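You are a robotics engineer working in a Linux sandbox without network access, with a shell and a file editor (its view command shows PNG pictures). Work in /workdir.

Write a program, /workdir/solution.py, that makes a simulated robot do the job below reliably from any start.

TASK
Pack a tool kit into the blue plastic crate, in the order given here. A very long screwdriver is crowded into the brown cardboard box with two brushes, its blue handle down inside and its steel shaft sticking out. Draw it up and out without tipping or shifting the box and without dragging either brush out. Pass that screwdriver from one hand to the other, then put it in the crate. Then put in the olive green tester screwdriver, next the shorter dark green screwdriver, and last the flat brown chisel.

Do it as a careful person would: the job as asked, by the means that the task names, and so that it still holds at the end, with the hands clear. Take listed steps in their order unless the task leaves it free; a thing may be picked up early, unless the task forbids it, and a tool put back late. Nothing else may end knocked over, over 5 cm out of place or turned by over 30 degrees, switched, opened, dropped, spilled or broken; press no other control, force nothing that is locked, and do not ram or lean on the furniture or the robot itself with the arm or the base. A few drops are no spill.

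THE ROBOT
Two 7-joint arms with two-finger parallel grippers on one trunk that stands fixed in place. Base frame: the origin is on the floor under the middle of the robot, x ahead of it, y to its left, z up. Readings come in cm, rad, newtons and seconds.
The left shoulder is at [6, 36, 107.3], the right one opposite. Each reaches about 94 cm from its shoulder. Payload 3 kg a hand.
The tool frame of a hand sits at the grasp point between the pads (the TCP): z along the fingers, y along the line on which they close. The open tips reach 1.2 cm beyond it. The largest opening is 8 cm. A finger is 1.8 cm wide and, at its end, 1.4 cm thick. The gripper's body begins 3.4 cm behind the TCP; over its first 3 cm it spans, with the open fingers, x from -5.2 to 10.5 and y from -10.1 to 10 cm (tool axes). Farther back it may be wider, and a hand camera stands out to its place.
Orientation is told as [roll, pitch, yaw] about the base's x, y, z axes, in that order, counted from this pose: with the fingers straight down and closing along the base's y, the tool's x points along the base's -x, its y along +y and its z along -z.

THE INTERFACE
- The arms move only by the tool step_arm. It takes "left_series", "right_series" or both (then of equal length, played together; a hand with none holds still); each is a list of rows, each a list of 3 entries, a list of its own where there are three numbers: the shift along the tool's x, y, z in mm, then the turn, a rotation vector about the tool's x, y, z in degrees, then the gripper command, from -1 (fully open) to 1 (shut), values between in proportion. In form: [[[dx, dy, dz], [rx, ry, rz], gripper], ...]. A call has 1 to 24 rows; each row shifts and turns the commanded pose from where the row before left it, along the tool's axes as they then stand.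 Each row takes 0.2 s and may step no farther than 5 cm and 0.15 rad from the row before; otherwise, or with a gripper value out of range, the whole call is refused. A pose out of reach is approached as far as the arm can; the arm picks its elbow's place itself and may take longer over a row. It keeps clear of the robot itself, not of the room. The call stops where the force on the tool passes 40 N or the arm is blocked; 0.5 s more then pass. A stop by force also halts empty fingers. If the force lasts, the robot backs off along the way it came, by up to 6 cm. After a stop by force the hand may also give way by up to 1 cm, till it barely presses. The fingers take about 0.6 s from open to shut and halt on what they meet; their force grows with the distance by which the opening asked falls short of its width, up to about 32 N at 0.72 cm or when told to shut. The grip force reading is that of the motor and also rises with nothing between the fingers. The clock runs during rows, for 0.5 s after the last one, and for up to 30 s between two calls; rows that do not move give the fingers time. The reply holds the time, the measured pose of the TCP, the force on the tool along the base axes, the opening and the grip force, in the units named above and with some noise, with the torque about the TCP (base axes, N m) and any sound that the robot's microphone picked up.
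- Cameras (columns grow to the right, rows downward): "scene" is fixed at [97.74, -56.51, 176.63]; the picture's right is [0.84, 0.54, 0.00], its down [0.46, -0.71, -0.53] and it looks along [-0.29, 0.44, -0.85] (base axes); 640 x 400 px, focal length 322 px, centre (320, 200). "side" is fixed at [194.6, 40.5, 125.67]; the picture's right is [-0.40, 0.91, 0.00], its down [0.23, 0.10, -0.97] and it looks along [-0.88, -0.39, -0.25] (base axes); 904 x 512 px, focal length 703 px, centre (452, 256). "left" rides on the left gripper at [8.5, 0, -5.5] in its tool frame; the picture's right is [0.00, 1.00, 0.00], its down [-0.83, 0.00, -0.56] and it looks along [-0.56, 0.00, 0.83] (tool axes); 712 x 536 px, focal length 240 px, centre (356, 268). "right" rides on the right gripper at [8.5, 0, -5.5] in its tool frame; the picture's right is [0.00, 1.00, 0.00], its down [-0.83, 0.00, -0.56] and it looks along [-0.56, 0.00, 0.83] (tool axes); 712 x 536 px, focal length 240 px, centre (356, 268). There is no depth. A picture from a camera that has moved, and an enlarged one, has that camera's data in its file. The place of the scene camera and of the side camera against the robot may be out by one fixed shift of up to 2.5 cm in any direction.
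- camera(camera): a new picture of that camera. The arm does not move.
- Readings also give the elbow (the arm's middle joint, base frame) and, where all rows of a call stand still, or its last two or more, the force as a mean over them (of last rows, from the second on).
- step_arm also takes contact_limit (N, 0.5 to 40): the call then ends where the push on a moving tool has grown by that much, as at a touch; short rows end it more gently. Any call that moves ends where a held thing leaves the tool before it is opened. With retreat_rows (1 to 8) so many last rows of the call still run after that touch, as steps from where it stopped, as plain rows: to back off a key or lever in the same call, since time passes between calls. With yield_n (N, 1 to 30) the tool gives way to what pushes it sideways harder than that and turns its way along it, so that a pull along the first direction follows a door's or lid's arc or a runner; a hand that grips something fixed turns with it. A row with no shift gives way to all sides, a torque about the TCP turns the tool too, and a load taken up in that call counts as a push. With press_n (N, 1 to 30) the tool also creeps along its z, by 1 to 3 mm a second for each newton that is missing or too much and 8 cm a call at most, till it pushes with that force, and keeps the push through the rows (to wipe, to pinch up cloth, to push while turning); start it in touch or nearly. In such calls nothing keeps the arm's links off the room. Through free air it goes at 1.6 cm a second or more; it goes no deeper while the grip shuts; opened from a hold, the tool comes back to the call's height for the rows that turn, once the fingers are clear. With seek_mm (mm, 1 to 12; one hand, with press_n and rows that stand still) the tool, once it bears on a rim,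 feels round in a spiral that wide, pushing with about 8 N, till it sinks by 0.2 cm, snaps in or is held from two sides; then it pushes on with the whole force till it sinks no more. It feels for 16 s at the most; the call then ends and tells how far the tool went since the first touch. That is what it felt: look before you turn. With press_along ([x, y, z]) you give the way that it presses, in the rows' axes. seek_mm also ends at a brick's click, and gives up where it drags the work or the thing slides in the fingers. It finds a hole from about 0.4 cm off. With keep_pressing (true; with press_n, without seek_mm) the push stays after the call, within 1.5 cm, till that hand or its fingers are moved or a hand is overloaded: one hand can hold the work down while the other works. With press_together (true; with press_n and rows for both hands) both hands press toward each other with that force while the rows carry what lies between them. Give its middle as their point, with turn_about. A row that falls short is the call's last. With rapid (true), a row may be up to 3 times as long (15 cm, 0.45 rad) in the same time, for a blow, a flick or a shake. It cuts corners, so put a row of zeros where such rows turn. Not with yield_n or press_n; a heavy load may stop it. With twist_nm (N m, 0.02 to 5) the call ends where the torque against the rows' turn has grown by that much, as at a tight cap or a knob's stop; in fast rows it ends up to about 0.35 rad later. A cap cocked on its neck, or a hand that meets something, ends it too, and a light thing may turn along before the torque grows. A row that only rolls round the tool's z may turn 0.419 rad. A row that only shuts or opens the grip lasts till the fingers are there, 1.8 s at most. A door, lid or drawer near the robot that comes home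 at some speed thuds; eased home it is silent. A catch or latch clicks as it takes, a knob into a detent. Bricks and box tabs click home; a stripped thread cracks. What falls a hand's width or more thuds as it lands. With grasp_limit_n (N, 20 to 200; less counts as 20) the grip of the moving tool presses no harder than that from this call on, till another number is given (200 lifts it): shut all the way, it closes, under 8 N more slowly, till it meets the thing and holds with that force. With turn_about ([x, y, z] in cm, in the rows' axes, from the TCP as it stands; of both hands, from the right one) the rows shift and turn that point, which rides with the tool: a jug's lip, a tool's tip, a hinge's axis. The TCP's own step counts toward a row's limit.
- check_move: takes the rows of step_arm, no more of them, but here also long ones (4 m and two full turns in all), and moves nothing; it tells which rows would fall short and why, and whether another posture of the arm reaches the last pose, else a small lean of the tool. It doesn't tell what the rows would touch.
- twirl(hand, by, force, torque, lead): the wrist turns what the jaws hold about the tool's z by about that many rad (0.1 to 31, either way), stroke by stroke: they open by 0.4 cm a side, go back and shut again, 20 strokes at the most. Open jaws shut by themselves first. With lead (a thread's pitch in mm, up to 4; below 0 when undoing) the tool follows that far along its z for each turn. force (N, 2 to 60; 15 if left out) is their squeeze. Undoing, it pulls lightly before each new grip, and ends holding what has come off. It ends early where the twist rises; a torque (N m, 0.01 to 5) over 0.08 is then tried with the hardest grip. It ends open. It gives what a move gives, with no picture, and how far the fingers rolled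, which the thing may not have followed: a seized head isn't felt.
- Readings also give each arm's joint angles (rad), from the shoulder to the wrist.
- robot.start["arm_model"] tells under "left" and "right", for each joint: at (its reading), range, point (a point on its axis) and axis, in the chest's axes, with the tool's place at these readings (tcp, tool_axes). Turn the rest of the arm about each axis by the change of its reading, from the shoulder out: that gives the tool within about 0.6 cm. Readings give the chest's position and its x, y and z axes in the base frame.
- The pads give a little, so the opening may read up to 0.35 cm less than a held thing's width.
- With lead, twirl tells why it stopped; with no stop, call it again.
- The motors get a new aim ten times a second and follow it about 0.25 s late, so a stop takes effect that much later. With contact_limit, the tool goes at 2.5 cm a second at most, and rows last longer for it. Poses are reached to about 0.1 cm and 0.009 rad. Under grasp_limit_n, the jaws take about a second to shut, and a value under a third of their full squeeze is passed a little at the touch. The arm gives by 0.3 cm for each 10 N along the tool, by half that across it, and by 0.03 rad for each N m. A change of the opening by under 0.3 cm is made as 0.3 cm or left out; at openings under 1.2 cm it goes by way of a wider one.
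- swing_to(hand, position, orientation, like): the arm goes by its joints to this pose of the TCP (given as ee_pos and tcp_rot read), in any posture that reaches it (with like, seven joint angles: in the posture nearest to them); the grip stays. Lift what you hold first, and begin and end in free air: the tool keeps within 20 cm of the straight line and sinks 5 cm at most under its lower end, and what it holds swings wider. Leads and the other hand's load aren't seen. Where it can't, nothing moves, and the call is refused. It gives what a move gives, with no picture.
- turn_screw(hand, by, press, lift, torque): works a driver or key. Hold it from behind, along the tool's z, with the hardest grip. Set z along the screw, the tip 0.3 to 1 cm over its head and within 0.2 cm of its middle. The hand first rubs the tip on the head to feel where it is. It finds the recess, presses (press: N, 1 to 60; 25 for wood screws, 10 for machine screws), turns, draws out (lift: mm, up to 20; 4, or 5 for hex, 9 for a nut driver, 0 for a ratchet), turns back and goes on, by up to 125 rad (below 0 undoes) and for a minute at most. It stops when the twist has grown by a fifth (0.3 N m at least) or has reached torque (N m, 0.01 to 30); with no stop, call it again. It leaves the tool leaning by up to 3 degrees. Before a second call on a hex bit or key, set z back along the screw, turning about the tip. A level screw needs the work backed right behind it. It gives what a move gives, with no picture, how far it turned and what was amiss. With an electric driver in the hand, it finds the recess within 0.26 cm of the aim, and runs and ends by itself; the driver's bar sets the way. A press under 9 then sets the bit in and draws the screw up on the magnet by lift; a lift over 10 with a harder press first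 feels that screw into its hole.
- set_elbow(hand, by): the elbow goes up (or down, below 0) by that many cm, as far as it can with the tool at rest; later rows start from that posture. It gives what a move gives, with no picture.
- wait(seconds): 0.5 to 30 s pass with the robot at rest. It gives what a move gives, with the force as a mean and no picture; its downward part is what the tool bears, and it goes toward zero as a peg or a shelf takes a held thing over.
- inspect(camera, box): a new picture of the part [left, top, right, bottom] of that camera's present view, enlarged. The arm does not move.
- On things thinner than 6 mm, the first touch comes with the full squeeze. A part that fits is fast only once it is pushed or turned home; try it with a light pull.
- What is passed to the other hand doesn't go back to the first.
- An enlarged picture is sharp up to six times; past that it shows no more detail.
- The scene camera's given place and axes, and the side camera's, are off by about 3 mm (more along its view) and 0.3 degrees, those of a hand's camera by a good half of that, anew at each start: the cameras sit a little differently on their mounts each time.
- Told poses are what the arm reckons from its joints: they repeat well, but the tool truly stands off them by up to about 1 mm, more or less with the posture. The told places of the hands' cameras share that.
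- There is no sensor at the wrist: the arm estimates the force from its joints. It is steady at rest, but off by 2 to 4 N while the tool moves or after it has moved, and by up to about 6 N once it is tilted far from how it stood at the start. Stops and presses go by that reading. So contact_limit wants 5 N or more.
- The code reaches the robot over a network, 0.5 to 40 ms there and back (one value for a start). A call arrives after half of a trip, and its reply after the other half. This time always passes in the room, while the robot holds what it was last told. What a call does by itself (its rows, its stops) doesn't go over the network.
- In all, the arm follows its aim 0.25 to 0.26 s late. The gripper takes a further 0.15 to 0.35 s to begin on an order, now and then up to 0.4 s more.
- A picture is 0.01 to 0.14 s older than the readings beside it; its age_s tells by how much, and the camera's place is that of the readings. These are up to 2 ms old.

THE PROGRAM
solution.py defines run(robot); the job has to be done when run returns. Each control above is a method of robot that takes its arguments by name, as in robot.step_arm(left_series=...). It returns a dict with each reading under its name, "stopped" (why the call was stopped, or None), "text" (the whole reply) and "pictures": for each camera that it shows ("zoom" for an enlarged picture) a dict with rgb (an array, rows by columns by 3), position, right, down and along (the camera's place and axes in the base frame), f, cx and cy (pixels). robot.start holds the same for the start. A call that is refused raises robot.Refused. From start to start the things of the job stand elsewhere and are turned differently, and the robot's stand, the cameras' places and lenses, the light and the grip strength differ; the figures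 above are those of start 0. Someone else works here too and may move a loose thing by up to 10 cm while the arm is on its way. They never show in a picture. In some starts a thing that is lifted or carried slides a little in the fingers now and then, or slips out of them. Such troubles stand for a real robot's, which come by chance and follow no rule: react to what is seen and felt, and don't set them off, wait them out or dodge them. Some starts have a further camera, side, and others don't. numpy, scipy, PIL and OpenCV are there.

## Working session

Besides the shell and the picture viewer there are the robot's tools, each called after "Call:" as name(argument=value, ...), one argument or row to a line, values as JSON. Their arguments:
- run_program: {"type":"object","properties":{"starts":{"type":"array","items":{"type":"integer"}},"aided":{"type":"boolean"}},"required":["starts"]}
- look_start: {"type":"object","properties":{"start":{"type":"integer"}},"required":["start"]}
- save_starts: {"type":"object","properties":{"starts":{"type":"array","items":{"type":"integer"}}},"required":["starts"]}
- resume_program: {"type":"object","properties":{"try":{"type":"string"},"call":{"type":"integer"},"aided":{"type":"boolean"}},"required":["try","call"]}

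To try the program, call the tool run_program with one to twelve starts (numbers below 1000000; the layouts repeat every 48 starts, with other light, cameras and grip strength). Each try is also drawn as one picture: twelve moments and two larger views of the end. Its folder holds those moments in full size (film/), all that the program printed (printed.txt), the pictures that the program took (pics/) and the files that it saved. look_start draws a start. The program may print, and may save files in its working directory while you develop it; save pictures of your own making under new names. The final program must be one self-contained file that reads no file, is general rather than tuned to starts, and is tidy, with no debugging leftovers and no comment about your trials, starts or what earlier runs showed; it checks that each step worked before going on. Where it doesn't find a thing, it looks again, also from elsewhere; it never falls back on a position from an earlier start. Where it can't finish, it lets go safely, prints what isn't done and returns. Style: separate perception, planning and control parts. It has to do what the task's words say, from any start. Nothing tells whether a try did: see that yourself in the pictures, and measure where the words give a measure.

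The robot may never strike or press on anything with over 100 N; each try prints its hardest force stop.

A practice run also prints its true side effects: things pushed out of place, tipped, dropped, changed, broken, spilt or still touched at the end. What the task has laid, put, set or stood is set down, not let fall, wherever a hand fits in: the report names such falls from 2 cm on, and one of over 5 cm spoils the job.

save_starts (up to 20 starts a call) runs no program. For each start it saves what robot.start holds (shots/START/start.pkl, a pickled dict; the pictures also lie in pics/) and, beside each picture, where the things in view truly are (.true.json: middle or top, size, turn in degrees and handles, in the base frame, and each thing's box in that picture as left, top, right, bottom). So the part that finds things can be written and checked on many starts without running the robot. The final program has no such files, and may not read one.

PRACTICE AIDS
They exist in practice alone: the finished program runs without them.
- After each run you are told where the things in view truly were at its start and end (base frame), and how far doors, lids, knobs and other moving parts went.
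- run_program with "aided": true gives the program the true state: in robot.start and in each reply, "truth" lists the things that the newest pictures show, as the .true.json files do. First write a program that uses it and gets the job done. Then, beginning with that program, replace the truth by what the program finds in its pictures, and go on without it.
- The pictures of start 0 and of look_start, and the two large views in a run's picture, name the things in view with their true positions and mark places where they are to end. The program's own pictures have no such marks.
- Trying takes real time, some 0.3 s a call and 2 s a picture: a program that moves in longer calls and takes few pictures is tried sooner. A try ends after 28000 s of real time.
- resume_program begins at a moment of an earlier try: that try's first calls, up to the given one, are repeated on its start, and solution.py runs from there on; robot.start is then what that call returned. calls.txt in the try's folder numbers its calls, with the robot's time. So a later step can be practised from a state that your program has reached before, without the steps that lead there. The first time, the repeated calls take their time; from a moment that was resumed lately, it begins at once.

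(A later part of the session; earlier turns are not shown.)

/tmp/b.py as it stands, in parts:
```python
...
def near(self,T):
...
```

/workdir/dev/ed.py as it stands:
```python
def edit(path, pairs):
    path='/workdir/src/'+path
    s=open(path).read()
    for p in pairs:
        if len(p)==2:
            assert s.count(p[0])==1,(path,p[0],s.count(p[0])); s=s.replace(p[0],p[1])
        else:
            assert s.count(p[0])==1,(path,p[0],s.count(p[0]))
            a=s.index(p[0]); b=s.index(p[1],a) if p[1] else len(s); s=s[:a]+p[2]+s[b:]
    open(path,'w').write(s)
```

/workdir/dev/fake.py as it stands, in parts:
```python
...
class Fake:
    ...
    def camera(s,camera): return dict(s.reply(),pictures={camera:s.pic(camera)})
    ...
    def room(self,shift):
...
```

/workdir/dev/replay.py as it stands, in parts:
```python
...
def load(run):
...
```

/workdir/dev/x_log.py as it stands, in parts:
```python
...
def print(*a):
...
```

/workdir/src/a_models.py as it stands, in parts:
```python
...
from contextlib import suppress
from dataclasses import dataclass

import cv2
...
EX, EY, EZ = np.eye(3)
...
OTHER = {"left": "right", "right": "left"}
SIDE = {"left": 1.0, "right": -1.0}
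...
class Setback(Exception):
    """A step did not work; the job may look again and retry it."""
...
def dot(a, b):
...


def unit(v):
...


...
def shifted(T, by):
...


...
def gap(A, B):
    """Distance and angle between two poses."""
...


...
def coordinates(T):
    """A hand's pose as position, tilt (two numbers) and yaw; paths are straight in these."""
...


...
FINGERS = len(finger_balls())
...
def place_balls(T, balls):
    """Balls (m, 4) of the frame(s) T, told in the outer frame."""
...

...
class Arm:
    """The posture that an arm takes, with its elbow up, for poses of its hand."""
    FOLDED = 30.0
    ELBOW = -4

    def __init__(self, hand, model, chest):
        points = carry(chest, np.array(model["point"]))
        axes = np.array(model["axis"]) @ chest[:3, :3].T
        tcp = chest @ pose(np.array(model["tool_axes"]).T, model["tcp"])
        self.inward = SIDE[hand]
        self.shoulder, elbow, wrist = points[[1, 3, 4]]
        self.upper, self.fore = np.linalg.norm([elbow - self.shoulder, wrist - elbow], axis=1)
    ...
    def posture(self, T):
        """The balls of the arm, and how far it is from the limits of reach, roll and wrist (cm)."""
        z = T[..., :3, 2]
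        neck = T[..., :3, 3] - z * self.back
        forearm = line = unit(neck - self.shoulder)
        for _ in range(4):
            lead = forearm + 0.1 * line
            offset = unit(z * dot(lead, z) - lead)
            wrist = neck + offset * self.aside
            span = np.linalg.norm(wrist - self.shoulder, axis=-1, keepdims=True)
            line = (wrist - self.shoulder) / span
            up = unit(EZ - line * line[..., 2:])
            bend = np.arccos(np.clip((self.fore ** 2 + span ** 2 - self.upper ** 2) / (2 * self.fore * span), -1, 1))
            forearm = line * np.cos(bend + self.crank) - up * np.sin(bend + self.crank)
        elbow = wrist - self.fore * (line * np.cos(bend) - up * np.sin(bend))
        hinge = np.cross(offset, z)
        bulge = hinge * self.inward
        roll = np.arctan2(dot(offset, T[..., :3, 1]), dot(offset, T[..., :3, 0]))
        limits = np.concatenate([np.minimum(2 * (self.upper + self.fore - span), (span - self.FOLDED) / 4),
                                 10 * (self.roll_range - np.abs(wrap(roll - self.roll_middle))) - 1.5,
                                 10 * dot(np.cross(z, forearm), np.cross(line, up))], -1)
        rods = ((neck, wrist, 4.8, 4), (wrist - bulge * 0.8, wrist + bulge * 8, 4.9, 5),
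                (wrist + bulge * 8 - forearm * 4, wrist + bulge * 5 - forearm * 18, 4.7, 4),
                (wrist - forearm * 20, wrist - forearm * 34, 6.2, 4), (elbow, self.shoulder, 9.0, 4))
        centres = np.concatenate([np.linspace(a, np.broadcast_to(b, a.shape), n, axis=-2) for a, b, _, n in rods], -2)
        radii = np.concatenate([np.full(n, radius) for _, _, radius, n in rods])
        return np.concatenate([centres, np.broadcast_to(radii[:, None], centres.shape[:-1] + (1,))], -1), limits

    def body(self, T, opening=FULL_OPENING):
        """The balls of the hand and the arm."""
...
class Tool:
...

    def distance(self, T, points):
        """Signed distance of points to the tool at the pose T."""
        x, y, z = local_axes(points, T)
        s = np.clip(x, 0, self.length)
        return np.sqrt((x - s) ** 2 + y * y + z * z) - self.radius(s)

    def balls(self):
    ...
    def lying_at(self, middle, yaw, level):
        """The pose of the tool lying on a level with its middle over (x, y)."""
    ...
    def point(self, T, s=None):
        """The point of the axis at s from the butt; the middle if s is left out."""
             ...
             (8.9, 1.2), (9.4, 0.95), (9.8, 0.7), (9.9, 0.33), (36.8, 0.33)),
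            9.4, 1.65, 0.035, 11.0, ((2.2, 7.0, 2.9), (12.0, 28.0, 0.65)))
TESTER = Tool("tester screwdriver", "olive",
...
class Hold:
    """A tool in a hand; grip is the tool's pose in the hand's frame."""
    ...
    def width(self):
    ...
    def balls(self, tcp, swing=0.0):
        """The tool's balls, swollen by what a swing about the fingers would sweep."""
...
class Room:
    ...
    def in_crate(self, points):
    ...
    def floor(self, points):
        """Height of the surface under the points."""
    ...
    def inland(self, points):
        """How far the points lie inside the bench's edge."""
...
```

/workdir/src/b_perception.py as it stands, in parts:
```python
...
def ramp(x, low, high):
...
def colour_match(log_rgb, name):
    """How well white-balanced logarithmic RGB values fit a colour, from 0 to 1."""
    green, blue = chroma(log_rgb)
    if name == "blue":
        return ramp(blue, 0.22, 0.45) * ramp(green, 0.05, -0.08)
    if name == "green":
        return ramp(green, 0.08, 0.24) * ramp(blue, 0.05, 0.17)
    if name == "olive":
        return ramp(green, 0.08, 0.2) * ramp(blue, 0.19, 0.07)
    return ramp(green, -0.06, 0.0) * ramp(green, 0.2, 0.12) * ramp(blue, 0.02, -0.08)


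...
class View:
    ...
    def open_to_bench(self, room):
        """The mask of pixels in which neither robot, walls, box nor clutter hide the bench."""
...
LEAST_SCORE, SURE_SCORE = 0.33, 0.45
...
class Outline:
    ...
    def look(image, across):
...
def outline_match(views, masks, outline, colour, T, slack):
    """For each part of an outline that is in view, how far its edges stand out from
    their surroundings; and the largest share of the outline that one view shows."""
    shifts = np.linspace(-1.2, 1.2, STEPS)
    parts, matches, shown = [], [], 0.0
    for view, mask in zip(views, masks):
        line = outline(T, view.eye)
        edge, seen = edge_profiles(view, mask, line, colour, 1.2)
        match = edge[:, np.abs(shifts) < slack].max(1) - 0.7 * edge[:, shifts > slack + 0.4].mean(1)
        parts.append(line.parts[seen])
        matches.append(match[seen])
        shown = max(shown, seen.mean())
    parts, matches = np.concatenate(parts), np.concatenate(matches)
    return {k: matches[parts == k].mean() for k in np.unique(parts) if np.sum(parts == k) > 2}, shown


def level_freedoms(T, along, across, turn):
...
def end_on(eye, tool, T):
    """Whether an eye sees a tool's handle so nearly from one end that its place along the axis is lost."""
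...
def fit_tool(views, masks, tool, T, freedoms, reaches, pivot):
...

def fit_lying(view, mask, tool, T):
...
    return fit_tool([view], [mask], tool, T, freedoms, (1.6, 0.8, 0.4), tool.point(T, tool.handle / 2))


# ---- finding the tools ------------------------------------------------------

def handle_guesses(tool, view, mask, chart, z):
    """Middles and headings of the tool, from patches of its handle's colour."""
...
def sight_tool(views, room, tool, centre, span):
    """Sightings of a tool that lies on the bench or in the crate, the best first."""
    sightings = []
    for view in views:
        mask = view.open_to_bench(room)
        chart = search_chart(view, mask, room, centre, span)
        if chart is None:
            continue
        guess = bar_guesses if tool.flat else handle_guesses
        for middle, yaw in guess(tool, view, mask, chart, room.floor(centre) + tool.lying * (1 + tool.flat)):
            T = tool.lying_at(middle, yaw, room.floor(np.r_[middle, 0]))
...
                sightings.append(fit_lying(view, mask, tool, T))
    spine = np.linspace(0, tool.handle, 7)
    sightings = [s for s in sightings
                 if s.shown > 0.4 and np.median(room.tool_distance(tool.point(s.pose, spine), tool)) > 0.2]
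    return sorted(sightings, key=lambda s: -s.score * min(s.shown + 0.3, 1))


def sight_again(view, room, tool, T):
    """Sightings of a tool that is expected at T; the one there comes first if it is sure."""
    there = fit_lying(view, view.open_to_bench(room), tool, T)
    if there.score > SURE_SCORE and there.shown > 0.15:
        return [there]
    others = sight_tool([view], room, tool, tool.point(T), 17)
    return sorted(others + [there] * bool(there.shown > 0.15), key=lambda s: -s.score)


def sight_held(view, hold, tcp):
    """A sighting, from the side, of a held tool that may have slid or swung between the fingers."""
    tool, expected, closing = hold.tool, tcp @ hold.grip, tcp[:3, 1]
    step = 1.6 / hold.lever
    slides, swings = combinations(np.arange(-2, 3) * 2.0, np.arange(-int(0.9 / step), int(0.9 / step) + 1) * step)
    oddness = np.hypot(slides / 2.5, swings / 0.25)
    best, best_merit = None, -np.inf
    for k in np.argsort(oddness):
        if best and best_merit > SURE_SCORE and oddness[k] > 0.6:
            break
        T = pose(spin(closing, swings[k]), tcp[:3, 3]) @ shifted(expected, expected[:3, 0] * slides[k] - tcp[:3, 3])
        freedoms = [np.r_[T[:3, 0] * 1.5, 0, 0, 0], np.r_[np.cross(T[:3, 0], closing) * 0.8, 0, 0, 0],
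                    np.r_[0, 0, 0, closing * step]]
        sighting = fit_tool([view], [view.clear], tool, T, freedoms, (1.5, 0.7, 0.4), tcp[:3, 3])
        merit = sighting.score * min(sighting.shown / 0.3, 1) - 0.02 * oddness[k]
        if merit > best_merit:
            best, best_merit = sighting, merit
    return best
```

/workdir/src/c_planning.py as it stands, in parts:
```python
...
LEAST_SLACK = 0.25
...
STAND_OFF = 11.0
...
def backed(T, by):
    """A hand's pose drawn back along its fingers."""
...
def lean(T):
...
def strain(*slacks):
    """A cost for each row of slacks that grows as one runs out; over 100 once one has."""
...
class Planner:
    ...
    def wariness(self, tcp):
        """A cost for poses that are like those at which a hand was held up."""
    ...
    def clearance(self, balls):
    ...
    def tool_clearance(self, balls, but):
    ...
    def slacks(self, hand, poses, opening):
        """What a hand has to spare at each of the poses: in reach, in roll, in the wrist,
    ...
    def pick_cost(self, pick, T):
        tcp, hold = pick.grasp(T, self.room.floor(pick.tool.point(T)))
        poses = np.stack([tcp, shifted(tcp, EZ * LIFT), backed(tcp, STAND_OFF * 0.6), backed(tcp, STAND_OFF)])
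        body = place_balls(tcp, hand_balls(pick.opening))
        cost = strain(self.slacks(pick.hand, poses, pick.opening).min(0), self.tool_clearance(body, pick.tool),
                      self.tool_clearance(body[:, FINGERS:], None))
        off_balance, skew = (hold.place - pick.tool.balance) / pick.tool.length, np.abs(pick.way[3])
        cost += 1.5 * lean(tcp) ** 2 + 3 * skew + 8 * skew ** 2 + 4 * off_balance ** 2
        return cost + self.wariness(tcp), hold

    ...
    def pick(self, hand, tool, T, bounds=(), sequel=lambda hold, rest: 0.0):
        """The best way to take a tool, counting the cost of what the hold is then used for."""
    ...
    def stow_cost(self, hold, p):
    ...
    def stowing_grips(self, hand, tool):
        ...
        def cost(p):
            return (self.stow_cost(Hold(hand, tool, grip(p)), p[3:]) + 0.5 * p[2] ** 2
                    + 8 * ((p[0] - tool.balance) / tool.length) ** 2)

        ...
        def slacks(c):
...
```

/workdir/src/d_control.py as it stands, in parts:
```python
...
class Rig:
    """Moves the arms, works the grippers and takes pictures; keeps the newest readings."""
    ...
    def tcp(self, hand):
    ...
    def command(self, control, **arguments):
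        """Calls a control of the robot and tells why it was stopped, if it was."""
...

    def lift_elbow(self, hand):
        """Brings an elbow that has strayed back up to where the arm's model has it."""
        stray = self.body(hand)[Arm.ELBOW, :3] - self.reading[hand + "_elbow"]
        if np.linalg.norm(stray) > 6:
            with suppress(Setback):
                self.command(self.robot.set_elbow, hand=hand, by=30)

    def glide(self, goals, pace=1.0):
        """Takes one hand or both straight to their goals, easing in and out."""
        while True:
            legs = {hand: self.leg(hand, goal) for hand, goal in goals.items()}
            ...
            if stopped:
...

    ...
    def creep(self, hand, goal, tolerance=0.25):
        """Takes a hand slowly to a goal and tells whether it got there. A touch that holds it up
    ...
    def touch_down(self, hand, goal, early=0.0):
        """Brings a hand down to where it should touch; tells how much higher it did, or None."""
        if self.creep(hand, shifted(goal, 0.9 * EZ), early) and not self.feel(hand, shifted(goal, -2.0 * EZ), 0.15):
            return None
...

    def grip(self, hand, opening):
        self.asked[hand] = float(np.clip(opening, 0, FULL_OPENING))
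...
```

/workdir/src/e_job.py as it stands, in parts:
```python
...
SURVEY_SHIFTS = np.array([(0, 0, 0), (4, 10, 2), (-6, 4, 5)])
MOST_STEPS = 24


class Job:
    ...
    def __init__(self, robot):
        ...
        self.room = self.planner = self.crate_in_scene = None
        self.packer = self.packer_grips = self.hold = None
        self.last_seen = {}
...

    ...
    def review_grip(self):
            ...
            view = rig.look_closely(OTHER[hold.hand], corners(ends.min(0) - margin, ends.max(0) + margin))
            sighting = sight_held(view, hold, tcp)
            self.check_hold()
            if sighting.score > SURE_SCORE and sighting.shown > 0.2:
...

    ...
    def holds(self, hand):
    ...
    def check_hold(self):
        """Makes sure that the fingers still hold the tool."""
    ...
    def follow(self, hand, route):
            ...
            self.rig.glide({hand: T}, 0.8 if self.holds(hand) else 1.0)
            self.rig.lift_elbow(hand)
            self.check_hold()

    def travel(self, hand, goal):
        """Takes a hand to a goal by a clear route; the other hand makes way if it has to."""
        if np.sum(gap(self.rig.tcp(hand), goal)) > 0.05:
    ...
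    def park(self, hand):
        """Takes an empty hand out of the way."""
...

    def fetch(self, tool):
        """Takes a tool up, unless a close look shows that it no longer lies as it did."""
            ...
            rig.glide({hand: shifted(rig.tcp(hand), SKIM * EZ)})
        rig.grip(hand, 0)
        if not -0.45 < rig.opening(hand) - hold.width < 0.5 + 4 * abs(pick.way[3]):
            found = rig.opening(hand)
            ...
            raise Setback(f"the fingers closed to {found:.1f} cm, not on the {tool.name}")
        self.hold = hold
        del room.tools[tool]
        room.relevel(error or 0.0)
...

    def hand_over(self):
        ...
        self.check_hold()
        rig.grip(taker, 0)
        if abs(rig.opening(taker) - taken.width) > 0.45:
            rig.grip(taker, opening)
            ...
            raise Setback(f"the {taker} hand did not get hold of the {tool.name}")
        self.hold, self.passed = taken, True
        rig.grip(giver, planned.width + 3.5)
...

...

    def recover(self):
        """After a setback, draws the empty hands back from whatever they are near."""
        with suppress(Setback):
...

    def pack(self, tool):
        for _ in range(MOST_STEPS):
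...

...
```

```bash
cd /workdir && cat > /tmp/e.py <<'E'
from ed import edit
edit('a_models.py',[
("from dataclasses import dataclass\n","from dataclasses import dataclass, replace\n"),
("    FOLDED = 30.0\n","    FOLDED = 34.0\n"),
("""        forearm = line = unit(neck - self.shoulder)
        for _ in range(4):""","""        forearm = line = unit(neck - self.shoulder)
        flex = np.inf
        for _ in range(4):"""),
("""            forearm = line * np.cos(bend + self.crank) - up * np.sin(bend + self.crank)
""","""            forearm = line * np.cos(bend + self.crank) - up * np.sin(bend + self.crank)
            flex = np.minimum(flex, dot(np.cross(z, forearm), np.cross(line, up)))
"""),
("10 * dot(np.cross(z, forearm), np.cross(line, up))], -1)","10 * flex - 2.3], -1)"),
("((2.2, 7.0, 2.9), (12.0, 28.0, 0.65))","((2.4, 5.9, 2.9), (12.0, 28.0, 0.65))"),
("""    def distance(self, T, points):
        \"\"\"Signed distance of points to the tool""",'''    def imbalance(self, s):
        """A cost for holding the tool at s; far from its centre of mass it sags between the fingers."""
        lever = np.abs(s - self.balance)
        return 4 * (lever / self.length) ** 2 + (lever / 9) ** 4

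    def distance(self, T, points):
        """Signed distance of points to the tool'''),
])
edit('b_perception.py',[
("""    if name == "green":""","""    if name == "deep blue":
        return ramp(blue, 0.78, 1.04)
    if name == "green":"""),
("""    their surroundings; and the largest share of the outline that one view shows.\"\"\"""","""    their surroundings; and the share of the outline that the first view shows.\"\"\""""),
("parts, matches, shown = [], [], 0.0","parts, matches, shown = [], [], []"),
("shown = max(shown, seen.mean())","shown.append(seen.mean())"),
("if np.sum(parts == k) > 2}, shown","if np.sum(parts == k) > 2}, shown[0]"),
("def fit_lying(view, mask, tool, T):","\n\n# ---- finding the tools",'''def as_seen(tool, in_crate):
    """The tool with the colour that tells it from the ground that it lies on."""
    return replace(tool, colour="deep blue") if in_crate and tool.colour == "blue" else tool


def fit_lying(view, mask, room, tool, T):
    freedoms = level_freedoms(T, 0.0 if end_on(view.eye, tool, T) else 1.6, 1.0, 2.5 / tool.length)
    return fit_tool([view], [mask], as_seen(tool, room.in_crate(tool.point(T))), T, freedoms, (1.6, 0.8, 0.4),
                    tool.point(T, tool.handle / 2))
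'''),
("""        for middle, yaw in guess(tool, view""","    spine = np.linspace(0, tool.handle, 7)","""        z = room.floor(centre) + tool.lying * (1 + tool.flat)
        for looks in dict.fromkeys([tool, as_seen(tool, True)]):
            for middle, yaw in guess(looks, view, mask, chart, z):
                T = tool.lying_at(middle, yaw, room.floor(np.r_[middle, 0]))
                if room.inland(middle) > -2 and not end_on(view.eye, tool, T):
                    sightings.append(fit_lying(view, mask, room, tool, T))
"""),
("there = fit_lying(view, view.open_to_bench(room), tool, T)","there = fit_lying(view, view.open_to_bench(room), room, tool, T)"),
("def sight_held(view, hold, tcp):\n","    tool, expected, closing",'''def sight_held(views, hold, tcp):
    """A sighting of a held tool that may have slid or swung between the fingers,
    from a view from the side and one from the hand that holds it."""
'''),
("""                    np.r_[0, 0, 0, closing * step]]
        sighting = fit_tool([view], [view.clear], tool,""","""                    np.r_[0, 0, 0, closing * step], np.r_[0, 0, 0, np.cross(T[:3, 0], closing) * 0.1]]
        sighting = fit_tool(views, [view.clear for view in views], tool,"""),
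])
edit('c_planning.py',[
("""        cost = strain(self.slacks(pick.hand, poses, pick.opening).min(0), self.tool_clearance(body, pick.tool),""","        return cost + self.wariness(tcp), hold",
"""        squared = self.clearance(hold.balls(tcp)) + max(1.5 - self.clearance(place_balls(T, pick.tool.balls())), 0)
        cost = strain(self.slacks(pick.hand, poses, pick.opening).min(0), self.tool_clearance(body, pick.tool),
                      self.tool_clearance(body[:, FINGERS:], None), np.maximum(squared, LEAST_SLACK))
        skew = np.abs(pick.way[3])
        cost += 1.5 * lean(tcp) ** 2 + 3 * skew + 8 * skew ** 2 + pick.tool.imbalance(hold.place)
"""),
("""            return (self.stow_cost(Hold(hand, tool, grip(p)), p[3:]) + 0.5 * p[2] ** 2
                    + 8 * ((p[0] - tool.balance) / tool.length) ** 2)""","""            return self.stow_cost(Hold(hand, tool, grip(p)), p[3:]) + 0.5 * p[2] ** 2 + 1.5 * tool.imbalance(p[0])"""),
])
edit('d_control.py',[
("""    def lift_elbow(self, hand):""","    def glide(",'''    def stray(self, hand):
        """How far an elbow is from where the arm's model has it."""
        return np.linalg.norm(self.body(hand)[Arm.ELBOW, :3] - self.reading[hand + "_elbow"])

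    def lift_elbow(self, hand):
        if self.stray(hand) > 6:
            with suppress(Setback):
                self.command(self.robot.set_elbow, hand=hand, by=30)

    def swing_home(self, hand):
        """Takes an arm by its joints back to the pose and the posture that it started in."""
        start = self.robot.start
        self.command(self.robot.swing_to, hand=hand, position=start[hand + "_ee_pos"],
                     orientation=start[hand + "_tcp_rot"], like=start[hand + "_joint angles"])

'''),
("shifted(goal, -2.0 * EZ), 0.15)","shifted(goal, -1.5 * EZ), 0.1)"),
("""    def grip(self, hand, opening):""",'''    def pinch(self, hand, width, tolerance):
        """Shuts the fingers on a thing of a known width. They stop short at first, so as not to
        squeeze something thinner; if the width is wrong, they open again and that is a setback."""
        opening = self.asked[hand]
        for stage in (max(width - 0.8, 0), 0):
            self.grip(hand, stage)
            found = self.opening(hand)
            if not -0.45 < found - width < tolerance + 2 * (stage > 0):
                self.grip(hand, opening)
                raise Setback(f"the {hand} hand closed to {found:.1f} cm, not to {width:.1f} cm")

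    def grip(self, hand, opening):'''),
])
edit('e_job.py',[
("""            sighting = sight_held(view, hold, tcp)
""","""            sighting = sight_held([view, rig.look(hold.hand)], hold, tcp)
"""),
("""            self.rig.lift_elbow(hand)
            self.check_hold()
""",'''            self.rig.lift_elbow(hand)
            self.check_hold()
            if self.rig.stray(hand) > MOST_STRAY:
                raise Setback(f"the {hand} elbow has strayed")
'''),
("MOST_STEPS = 24\n","MOST_STEPS = 24\nMOST_STRAY = 16.0\n"),
("""        rig.grip(hand, 0)
        if not -0.45 <""","        self.hold = hold\n","""        self.last_look(hand, tool, shifted(T, (error or 0.0) * EZ))
        rig.pinch(hand, hold.width, 0.5 + 4 * abs(pick.way[3]))
"""),
("""    def fetch(self, tool):""",'''    def last_look(self, hand, tool, T):
        """Makes sure that a tool still lies between the open fingers."""
        view = self.rig.look(hand)
        there = fit_lying(view, view.clear, self.room, tool, T)
        doubted, self.doubted = self.doubted, T
        if doubted is not None and gap(doubted, T)[0] < 1.0:
            return
        if there.shown > 0.15 and there.score < LEAST_SCORE:
            raise Setback(f"the {tool.name} is no longer between the fingers")

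    def fetch(self, tool):'''),
("self.packer = self.packer_grips = self.hold = None","self.packer = self.packer_grips = self.hold = self.doubted = None"),
("""        rig.grip(taker, 0)
""","        self.hold, self.passed = taken, True","""        try:
            rig.pinch(taker, taken.width, 0.45)
        except Setback:
            rig.creep(taker, backed(aim, STAND_OFF))
            raise
"""),
("""    def recover(self):
""","    def pack(self, tool):",'''    def untangle(self, hand):
        """Brings an arm whose elbow has strayed back to its usual posture, high over the bench."""
        rig = self.rig
        rig.lift_elbow(hand)
        if rig.stray(hand) > MOST_STRAY:
            self.park(OTHER[hand])
            high = rig.tcp(hand)
            high[2, 3] = max(high[2, 3], self.room.level + 38)
            rig.creep(hand, high, np.inf)
            rig.swing_home(hand)

    def recover(self):
        """After a setback, draws the empty hands back from whatever they are near."""
        with suppress(Setback):
            self.check_hold()
        for hand in SIDE:
            T = self.rig.tcp(hand)
            if not self.holds(hand) and T[2, 3] < self.room.level + 6:
                with suppress(Setback):
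                    self.rig.grip(hand, max(self.rig.opening(hand), self.rig.asked[hand]))
                    self.rig.creep(hand, shifted(T, 6 * EZ) if self.room.in_crate(T[:3, 3]) else backed(T, 8))
            with suppress(Setback):
                self.untangle(hand)

'''),
])
E
dev/py /tmp/e.py && cat > dev/x_untangle.py <<'E'
def run(robot):
    np.set_printoptions(precision=2, suppress=True)
    import copy
    pics = {c: robot.camera(camera=c)["pictures"][c] for c in ("left", "right", "scene")}
    robot.start["pictures"] = pics
    if "arm_model" not in robot.start: print("no arm model", list(robot.start)); robot.start["arm_model"] = ARM
    rig = Rig(robot); h = "left"
    def st(w): print(w, coordinates(rig.tcp(h)), "stray %.1f" % rig.stray(h), rig.reading[h + "_joint angles"], rig.reading["stopped"], rig.opening(h), rig.reading["text"][-200:] if "reach" in rig.reading["text"] else "")
    rig.asked[h] = 0 if rig.opening(h) < 2 else rig.opening(h)
    st("start"); rig.lift_elbow(h); st("lifted")
    high = rig.tcp(h); high[2, 3] = 113; rig.creep(h, high, np.inf); st("high")
    rig.command(robot.swing_to, hand=h, position=[60, 20, 121], orientation=[0, 0, 0], like=[0.234, 0.138, 0.079, 1.478, -0.01, 1.527, 0.312]); st("home")
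E
python3 - <<'E'
import pickle
s=pickle.load(open('/workdir/shots/0/start.pkl','rb'))
open('/workdir/dev/x_untangle.py','a').write('ARM = %r\n'%s['arm_model'])
E
python3 dev/build.py x_untangle.py
```

```text
1990 lines
```

Call:
resume_program(
  try="017_start84",
  call=77,
  aided=true,
)

```text
start 84: the program crashed; ended at 205 s after 6 calls; force stops 0; side effects: tester screwdriver is still touched; picture: runs/019_start84/film.png
truly, at the start (base frame, cm): screwdriver middle [76.0, -22.4, 76.0], turned -83.0 degrees; resale crate top [81.5, 28.0, 76.2], turned -178.0 degrees; tester screwdriver middle [58.4, 6.0, 75.7], turned -31.0 degrees; screwdriver middle [53.9, -1.9, 75.8], turned 180.0 degrees; cold chisel middle [52.6, -22.8, 75.5], turned 178.0 degrees; box middle [84.0, -9.0, 82.5], turned 77.0 degrees; hand brush middle [82.8, -14.6, 89.2], turned 77.0 degrees; wire brush middle [79.0, -12.4, 85.9], turned 67.0 degrees
truly, at the end (base frame, cm): screwdriver middle [82.1, 27.2, 77.2], turned -31.0 degrees; resale crate top [81.5, 28.0, 76.2], turned -178.0 degrees; tester screwdriver middle [47.6, 16.4, 111.5], turned -95.0 degrees; screwdriver middle [53.9, -1.9, 75.8], turned 180.0 degrees; cold chisel middle [52.6, -22.8, 75.5], turned 178.0 degrees; box middle [84.0, -9.0, 82.5], turned 77.0 degrees
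start [47.92 19.81 92.41 -0.28  0.06  1.49] stray 47.8 [-1.304, 1.721, 1.677, 2.452, -1.417, 1.525, -3.644] None 1.29 045]
right_elbow: [4.01, -31.4, 139.6]
left joints allow a turn about the tool's z of: [0.0, -6.283]
chest position: [0.0, 0.01, 107.31]
chest axes: [[1.0, 0.0, 0.0], [0.0, 1.0, 0.0], [0.0, 0.0, 1.0]]
lifted [47.93 19.81 92.4  -0.28  0.06  1.49] stray 47.7 [-1.304, 1.719, 1.676, 2.452, -1.415, 1.524, -3.646] None 1.29 joint angles: [-0.721, -0.386, 0.262, 2.136, 0.276, 1.272, -1.045]
right_elbow: [4.01, -31.4, 139.6]
chest position: [0.0, 0.01, 107.31]
chest axes: [[1.0, 0.0, 0.0], [0.0, 1.0, 0.0], [0.0, 0.0, 1.0]]
high [ 48.01  19.75 112.88  -0.28   0.06   1.49] stray 40.5 [-1.204, 1.431, 2.087, 2.225, -0.955, 1.649, -3.634] None 1.29 
Traceback (most recent call last):
  File "solution.py", line 1507, in command
    self.reading = control(**arguments)
                   ~~~~~~~^^^^^^^^^^^^^
Refused: it found no way there; nothing moved

The above exception was the direct cause of the following exception:

Traceback (most recent call last):
  File "solution.py", line 2004, in run
    rig.command(robot.swing_to, hand=h, position=[60, 20, 121], orientation=[0, 0, 0], like=[0.234, 0.138, 0.079, 1.478, -0.01, 1.527, 0.312]); st("home")
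    ~~~~~~~~~~~^^^^^^^^^^^^^^^^^^^^^^^^^^^^^^^^^^^^^^^^^^^^^^^^^^^^^^^^^^^^^^^^^^^^^^^^^^^^^^^^^^^^^^^^^^^^^^^^^^^^^^^^^^^^^^^^^^^^^^^^^^^^^^^
  File "solution.py", line 1509, in command
    raise Setback(f"a move was refused: {refusal}") from refusal
<run_path>.Setback: a move was refused: it found no way there; nothing moved
```

Call:
resume_program(
  try="017_start51",
  call=60,
  aided=true,
)

```text
start 51: the program ran to its end; ended at 173 s after 8 calls; force stops 0; side effects: big screwdriver is still touched; picture: runs/020_start51/film.png
truly, at the start (base frame, cm): screwdriver middle [80.4, -30.9, 76.0], turned -71.0 degrees; resale crate top [96.7, 28.0, 76.2], turned -174.0 degrees; tester screwdriver middle [58.7, 4.7, 75.7], turned -178.0 degrees; screwdriver middle [71.1, -10.0, 75.8], turned 165.0 degrees; cold chisel middle [61.5, -35.5, 75.5], turned -127.0 degrees; box middle [89.8, -8.7, 82.5], turned -122.0 degrees
truly, at the end (base frame, cm): screwdriver middle [66.9, -15.3, 84.3], turned 70.0 degrees; resale crate top [96.7, 28.0, 76.2], turned -174.0 degrees; tester screwdriver middle [58.7, 4.7, 75.7], turned -178.0 degrees; screwdriver middle [71.1, -10.0, 75.8], turned 165.0 degrees; cold chisel middle [61.5, -35.5, 75.5], turned -127.0 degrees; box middle [89.8, -8.7, 82.5], turned -122.0 degrees; shard middle [90.8, -42.6, 75.7], turned 147.0 degrees; shard middle [89.0, -46.1, 75.4], turned 172.0 degrees; hand brush middle [93.0, -3.5, 89.4], turned -122.0 degrees; casing middle [85.5, -51.4, 76.2], turned 27.0 degrees; plug middle [81.6, -54.5, 76.8], turned 67.0 degrees; wire brush middle [96.0, -7.1, 86.0], turned -121.0 degrees; relay middle [89.5, -51.1, 79.1], turned -13.0 degrees; wire coil middle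 [87.9, -54.8, 80.0], turned -83.0 degrees; relay middle [92.9, -48.3, 76.4], turned 136.0 degrees; shard middle [93.0, -50.8, 77.4], turned 133.0 degrees
start [53.67 -4.11 99.25 -0.34 -0.47  2.3 ] stray 29.9 [2.091, 1.056, -1.517, 2.166, 1.611, 0.819, 2.065] None 4.21 52]
right_elbow: [33.81, -35.41, 124.51]
left joints allow a turn about the tool's z of: [5.76, 0.0]
chest position: [0.01, 0.02, 107.3]
chest axes: [[1.0, 0.0, 0.0], [0.0, 1.0, 0.0], [0.0, 0.0, 1.0]]
lifted [53.67 -4.1  99.25 -0.34 -0.46  2.3 ] stray 27.2 [2.082, 0.944, -1.468, 2.166, 1.543, 0.721, 2.065] None 4.21 int angles: [-0.049, 0.768, 0.241, 1.501, -0.058, 1.51, -1.152]
right_elbow: [33.81, -35.41, 124.51]
chest position: [0.01, 0.02, 107.3]
chest axes: [[1.0, 0.0, 0.0], [0.0, 1.0, 0.0], [0.0, 0.0, 1.0]]
high [ 52.38  -6.18 109.54  -0.41  -0.46   2.19] stray 31.6 [2.164, 1.136, -1.761, 2.115, 1.545, 1.049, 2.073] None 4.21 52]
right_elbow: [33.81, -35.41, 124.51]
left joints allow a turn about the tool's z of: [5.76, 0.0]
chest position: [0.01, 0.02, 107.3]
chest axes: [[1.0, 0.0, 0.0], [0.0, 1.0, 0.0], [0.0, 0.0, 1.0]]
home [ 60.01  19.92 120.95  -0.     0.    -0.  ] stray 0.0 [0.489, 0.005, -0.201, 1.707, 0.003, 1.433, 0.284] None 4.21
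```

```bash
cd /workdir && wc -l src/*.py dev/*.py && ls runs | tail -30
```

```text
   421 src/a_models.py
   583 src/b_perception.py
   430 src/c_planning.py
   160 src/d_control.py
   396 src/e_job.py
    19 dev/arm0.py
    29 dev/base.py
     7 dev/build.py
  1990 dev/core.py
    18 dev/crops.py
     7 dev/data.py
     6 dev/draw.py
    10 dev/ed.py
   104 dev/fake.py
    18 dev/mont.py
     7 dev/prof.py
    27 dev/replay.py
     7 dev/show.py
    71 dev/st.py
    35 dev/t_col.py
    19 dev/t_dbg.py
    43 dev/t_perc.py
    51 dev/t_plan.py
    24 dev/t_post.py
    12 dev/t_route.py
    17 dev/t_scene.py
     8 dev/t_scene0.py
    20 dev/tab.py
    32 dev/x_elbow.py
    39 dev/x_hold.py
    80 dev/x_log.py
    15 dev/x_trace.py
    13 dev/x_untangle.py
  4718 total
013_start12
013_start18
013_start2
013_start20
013_start22
013_start27
013_start3
013_start36
013_start4
013_start5
013_start6
014_start12
014_start4
015_start4
016_start4
017_start48
017_start50
017_start51
017_start53
017_start54
017_start66
017_start68
017_start70
017_start75
017_start79
017_start84
017_start85
018_start54
019_start84
020_start51
```

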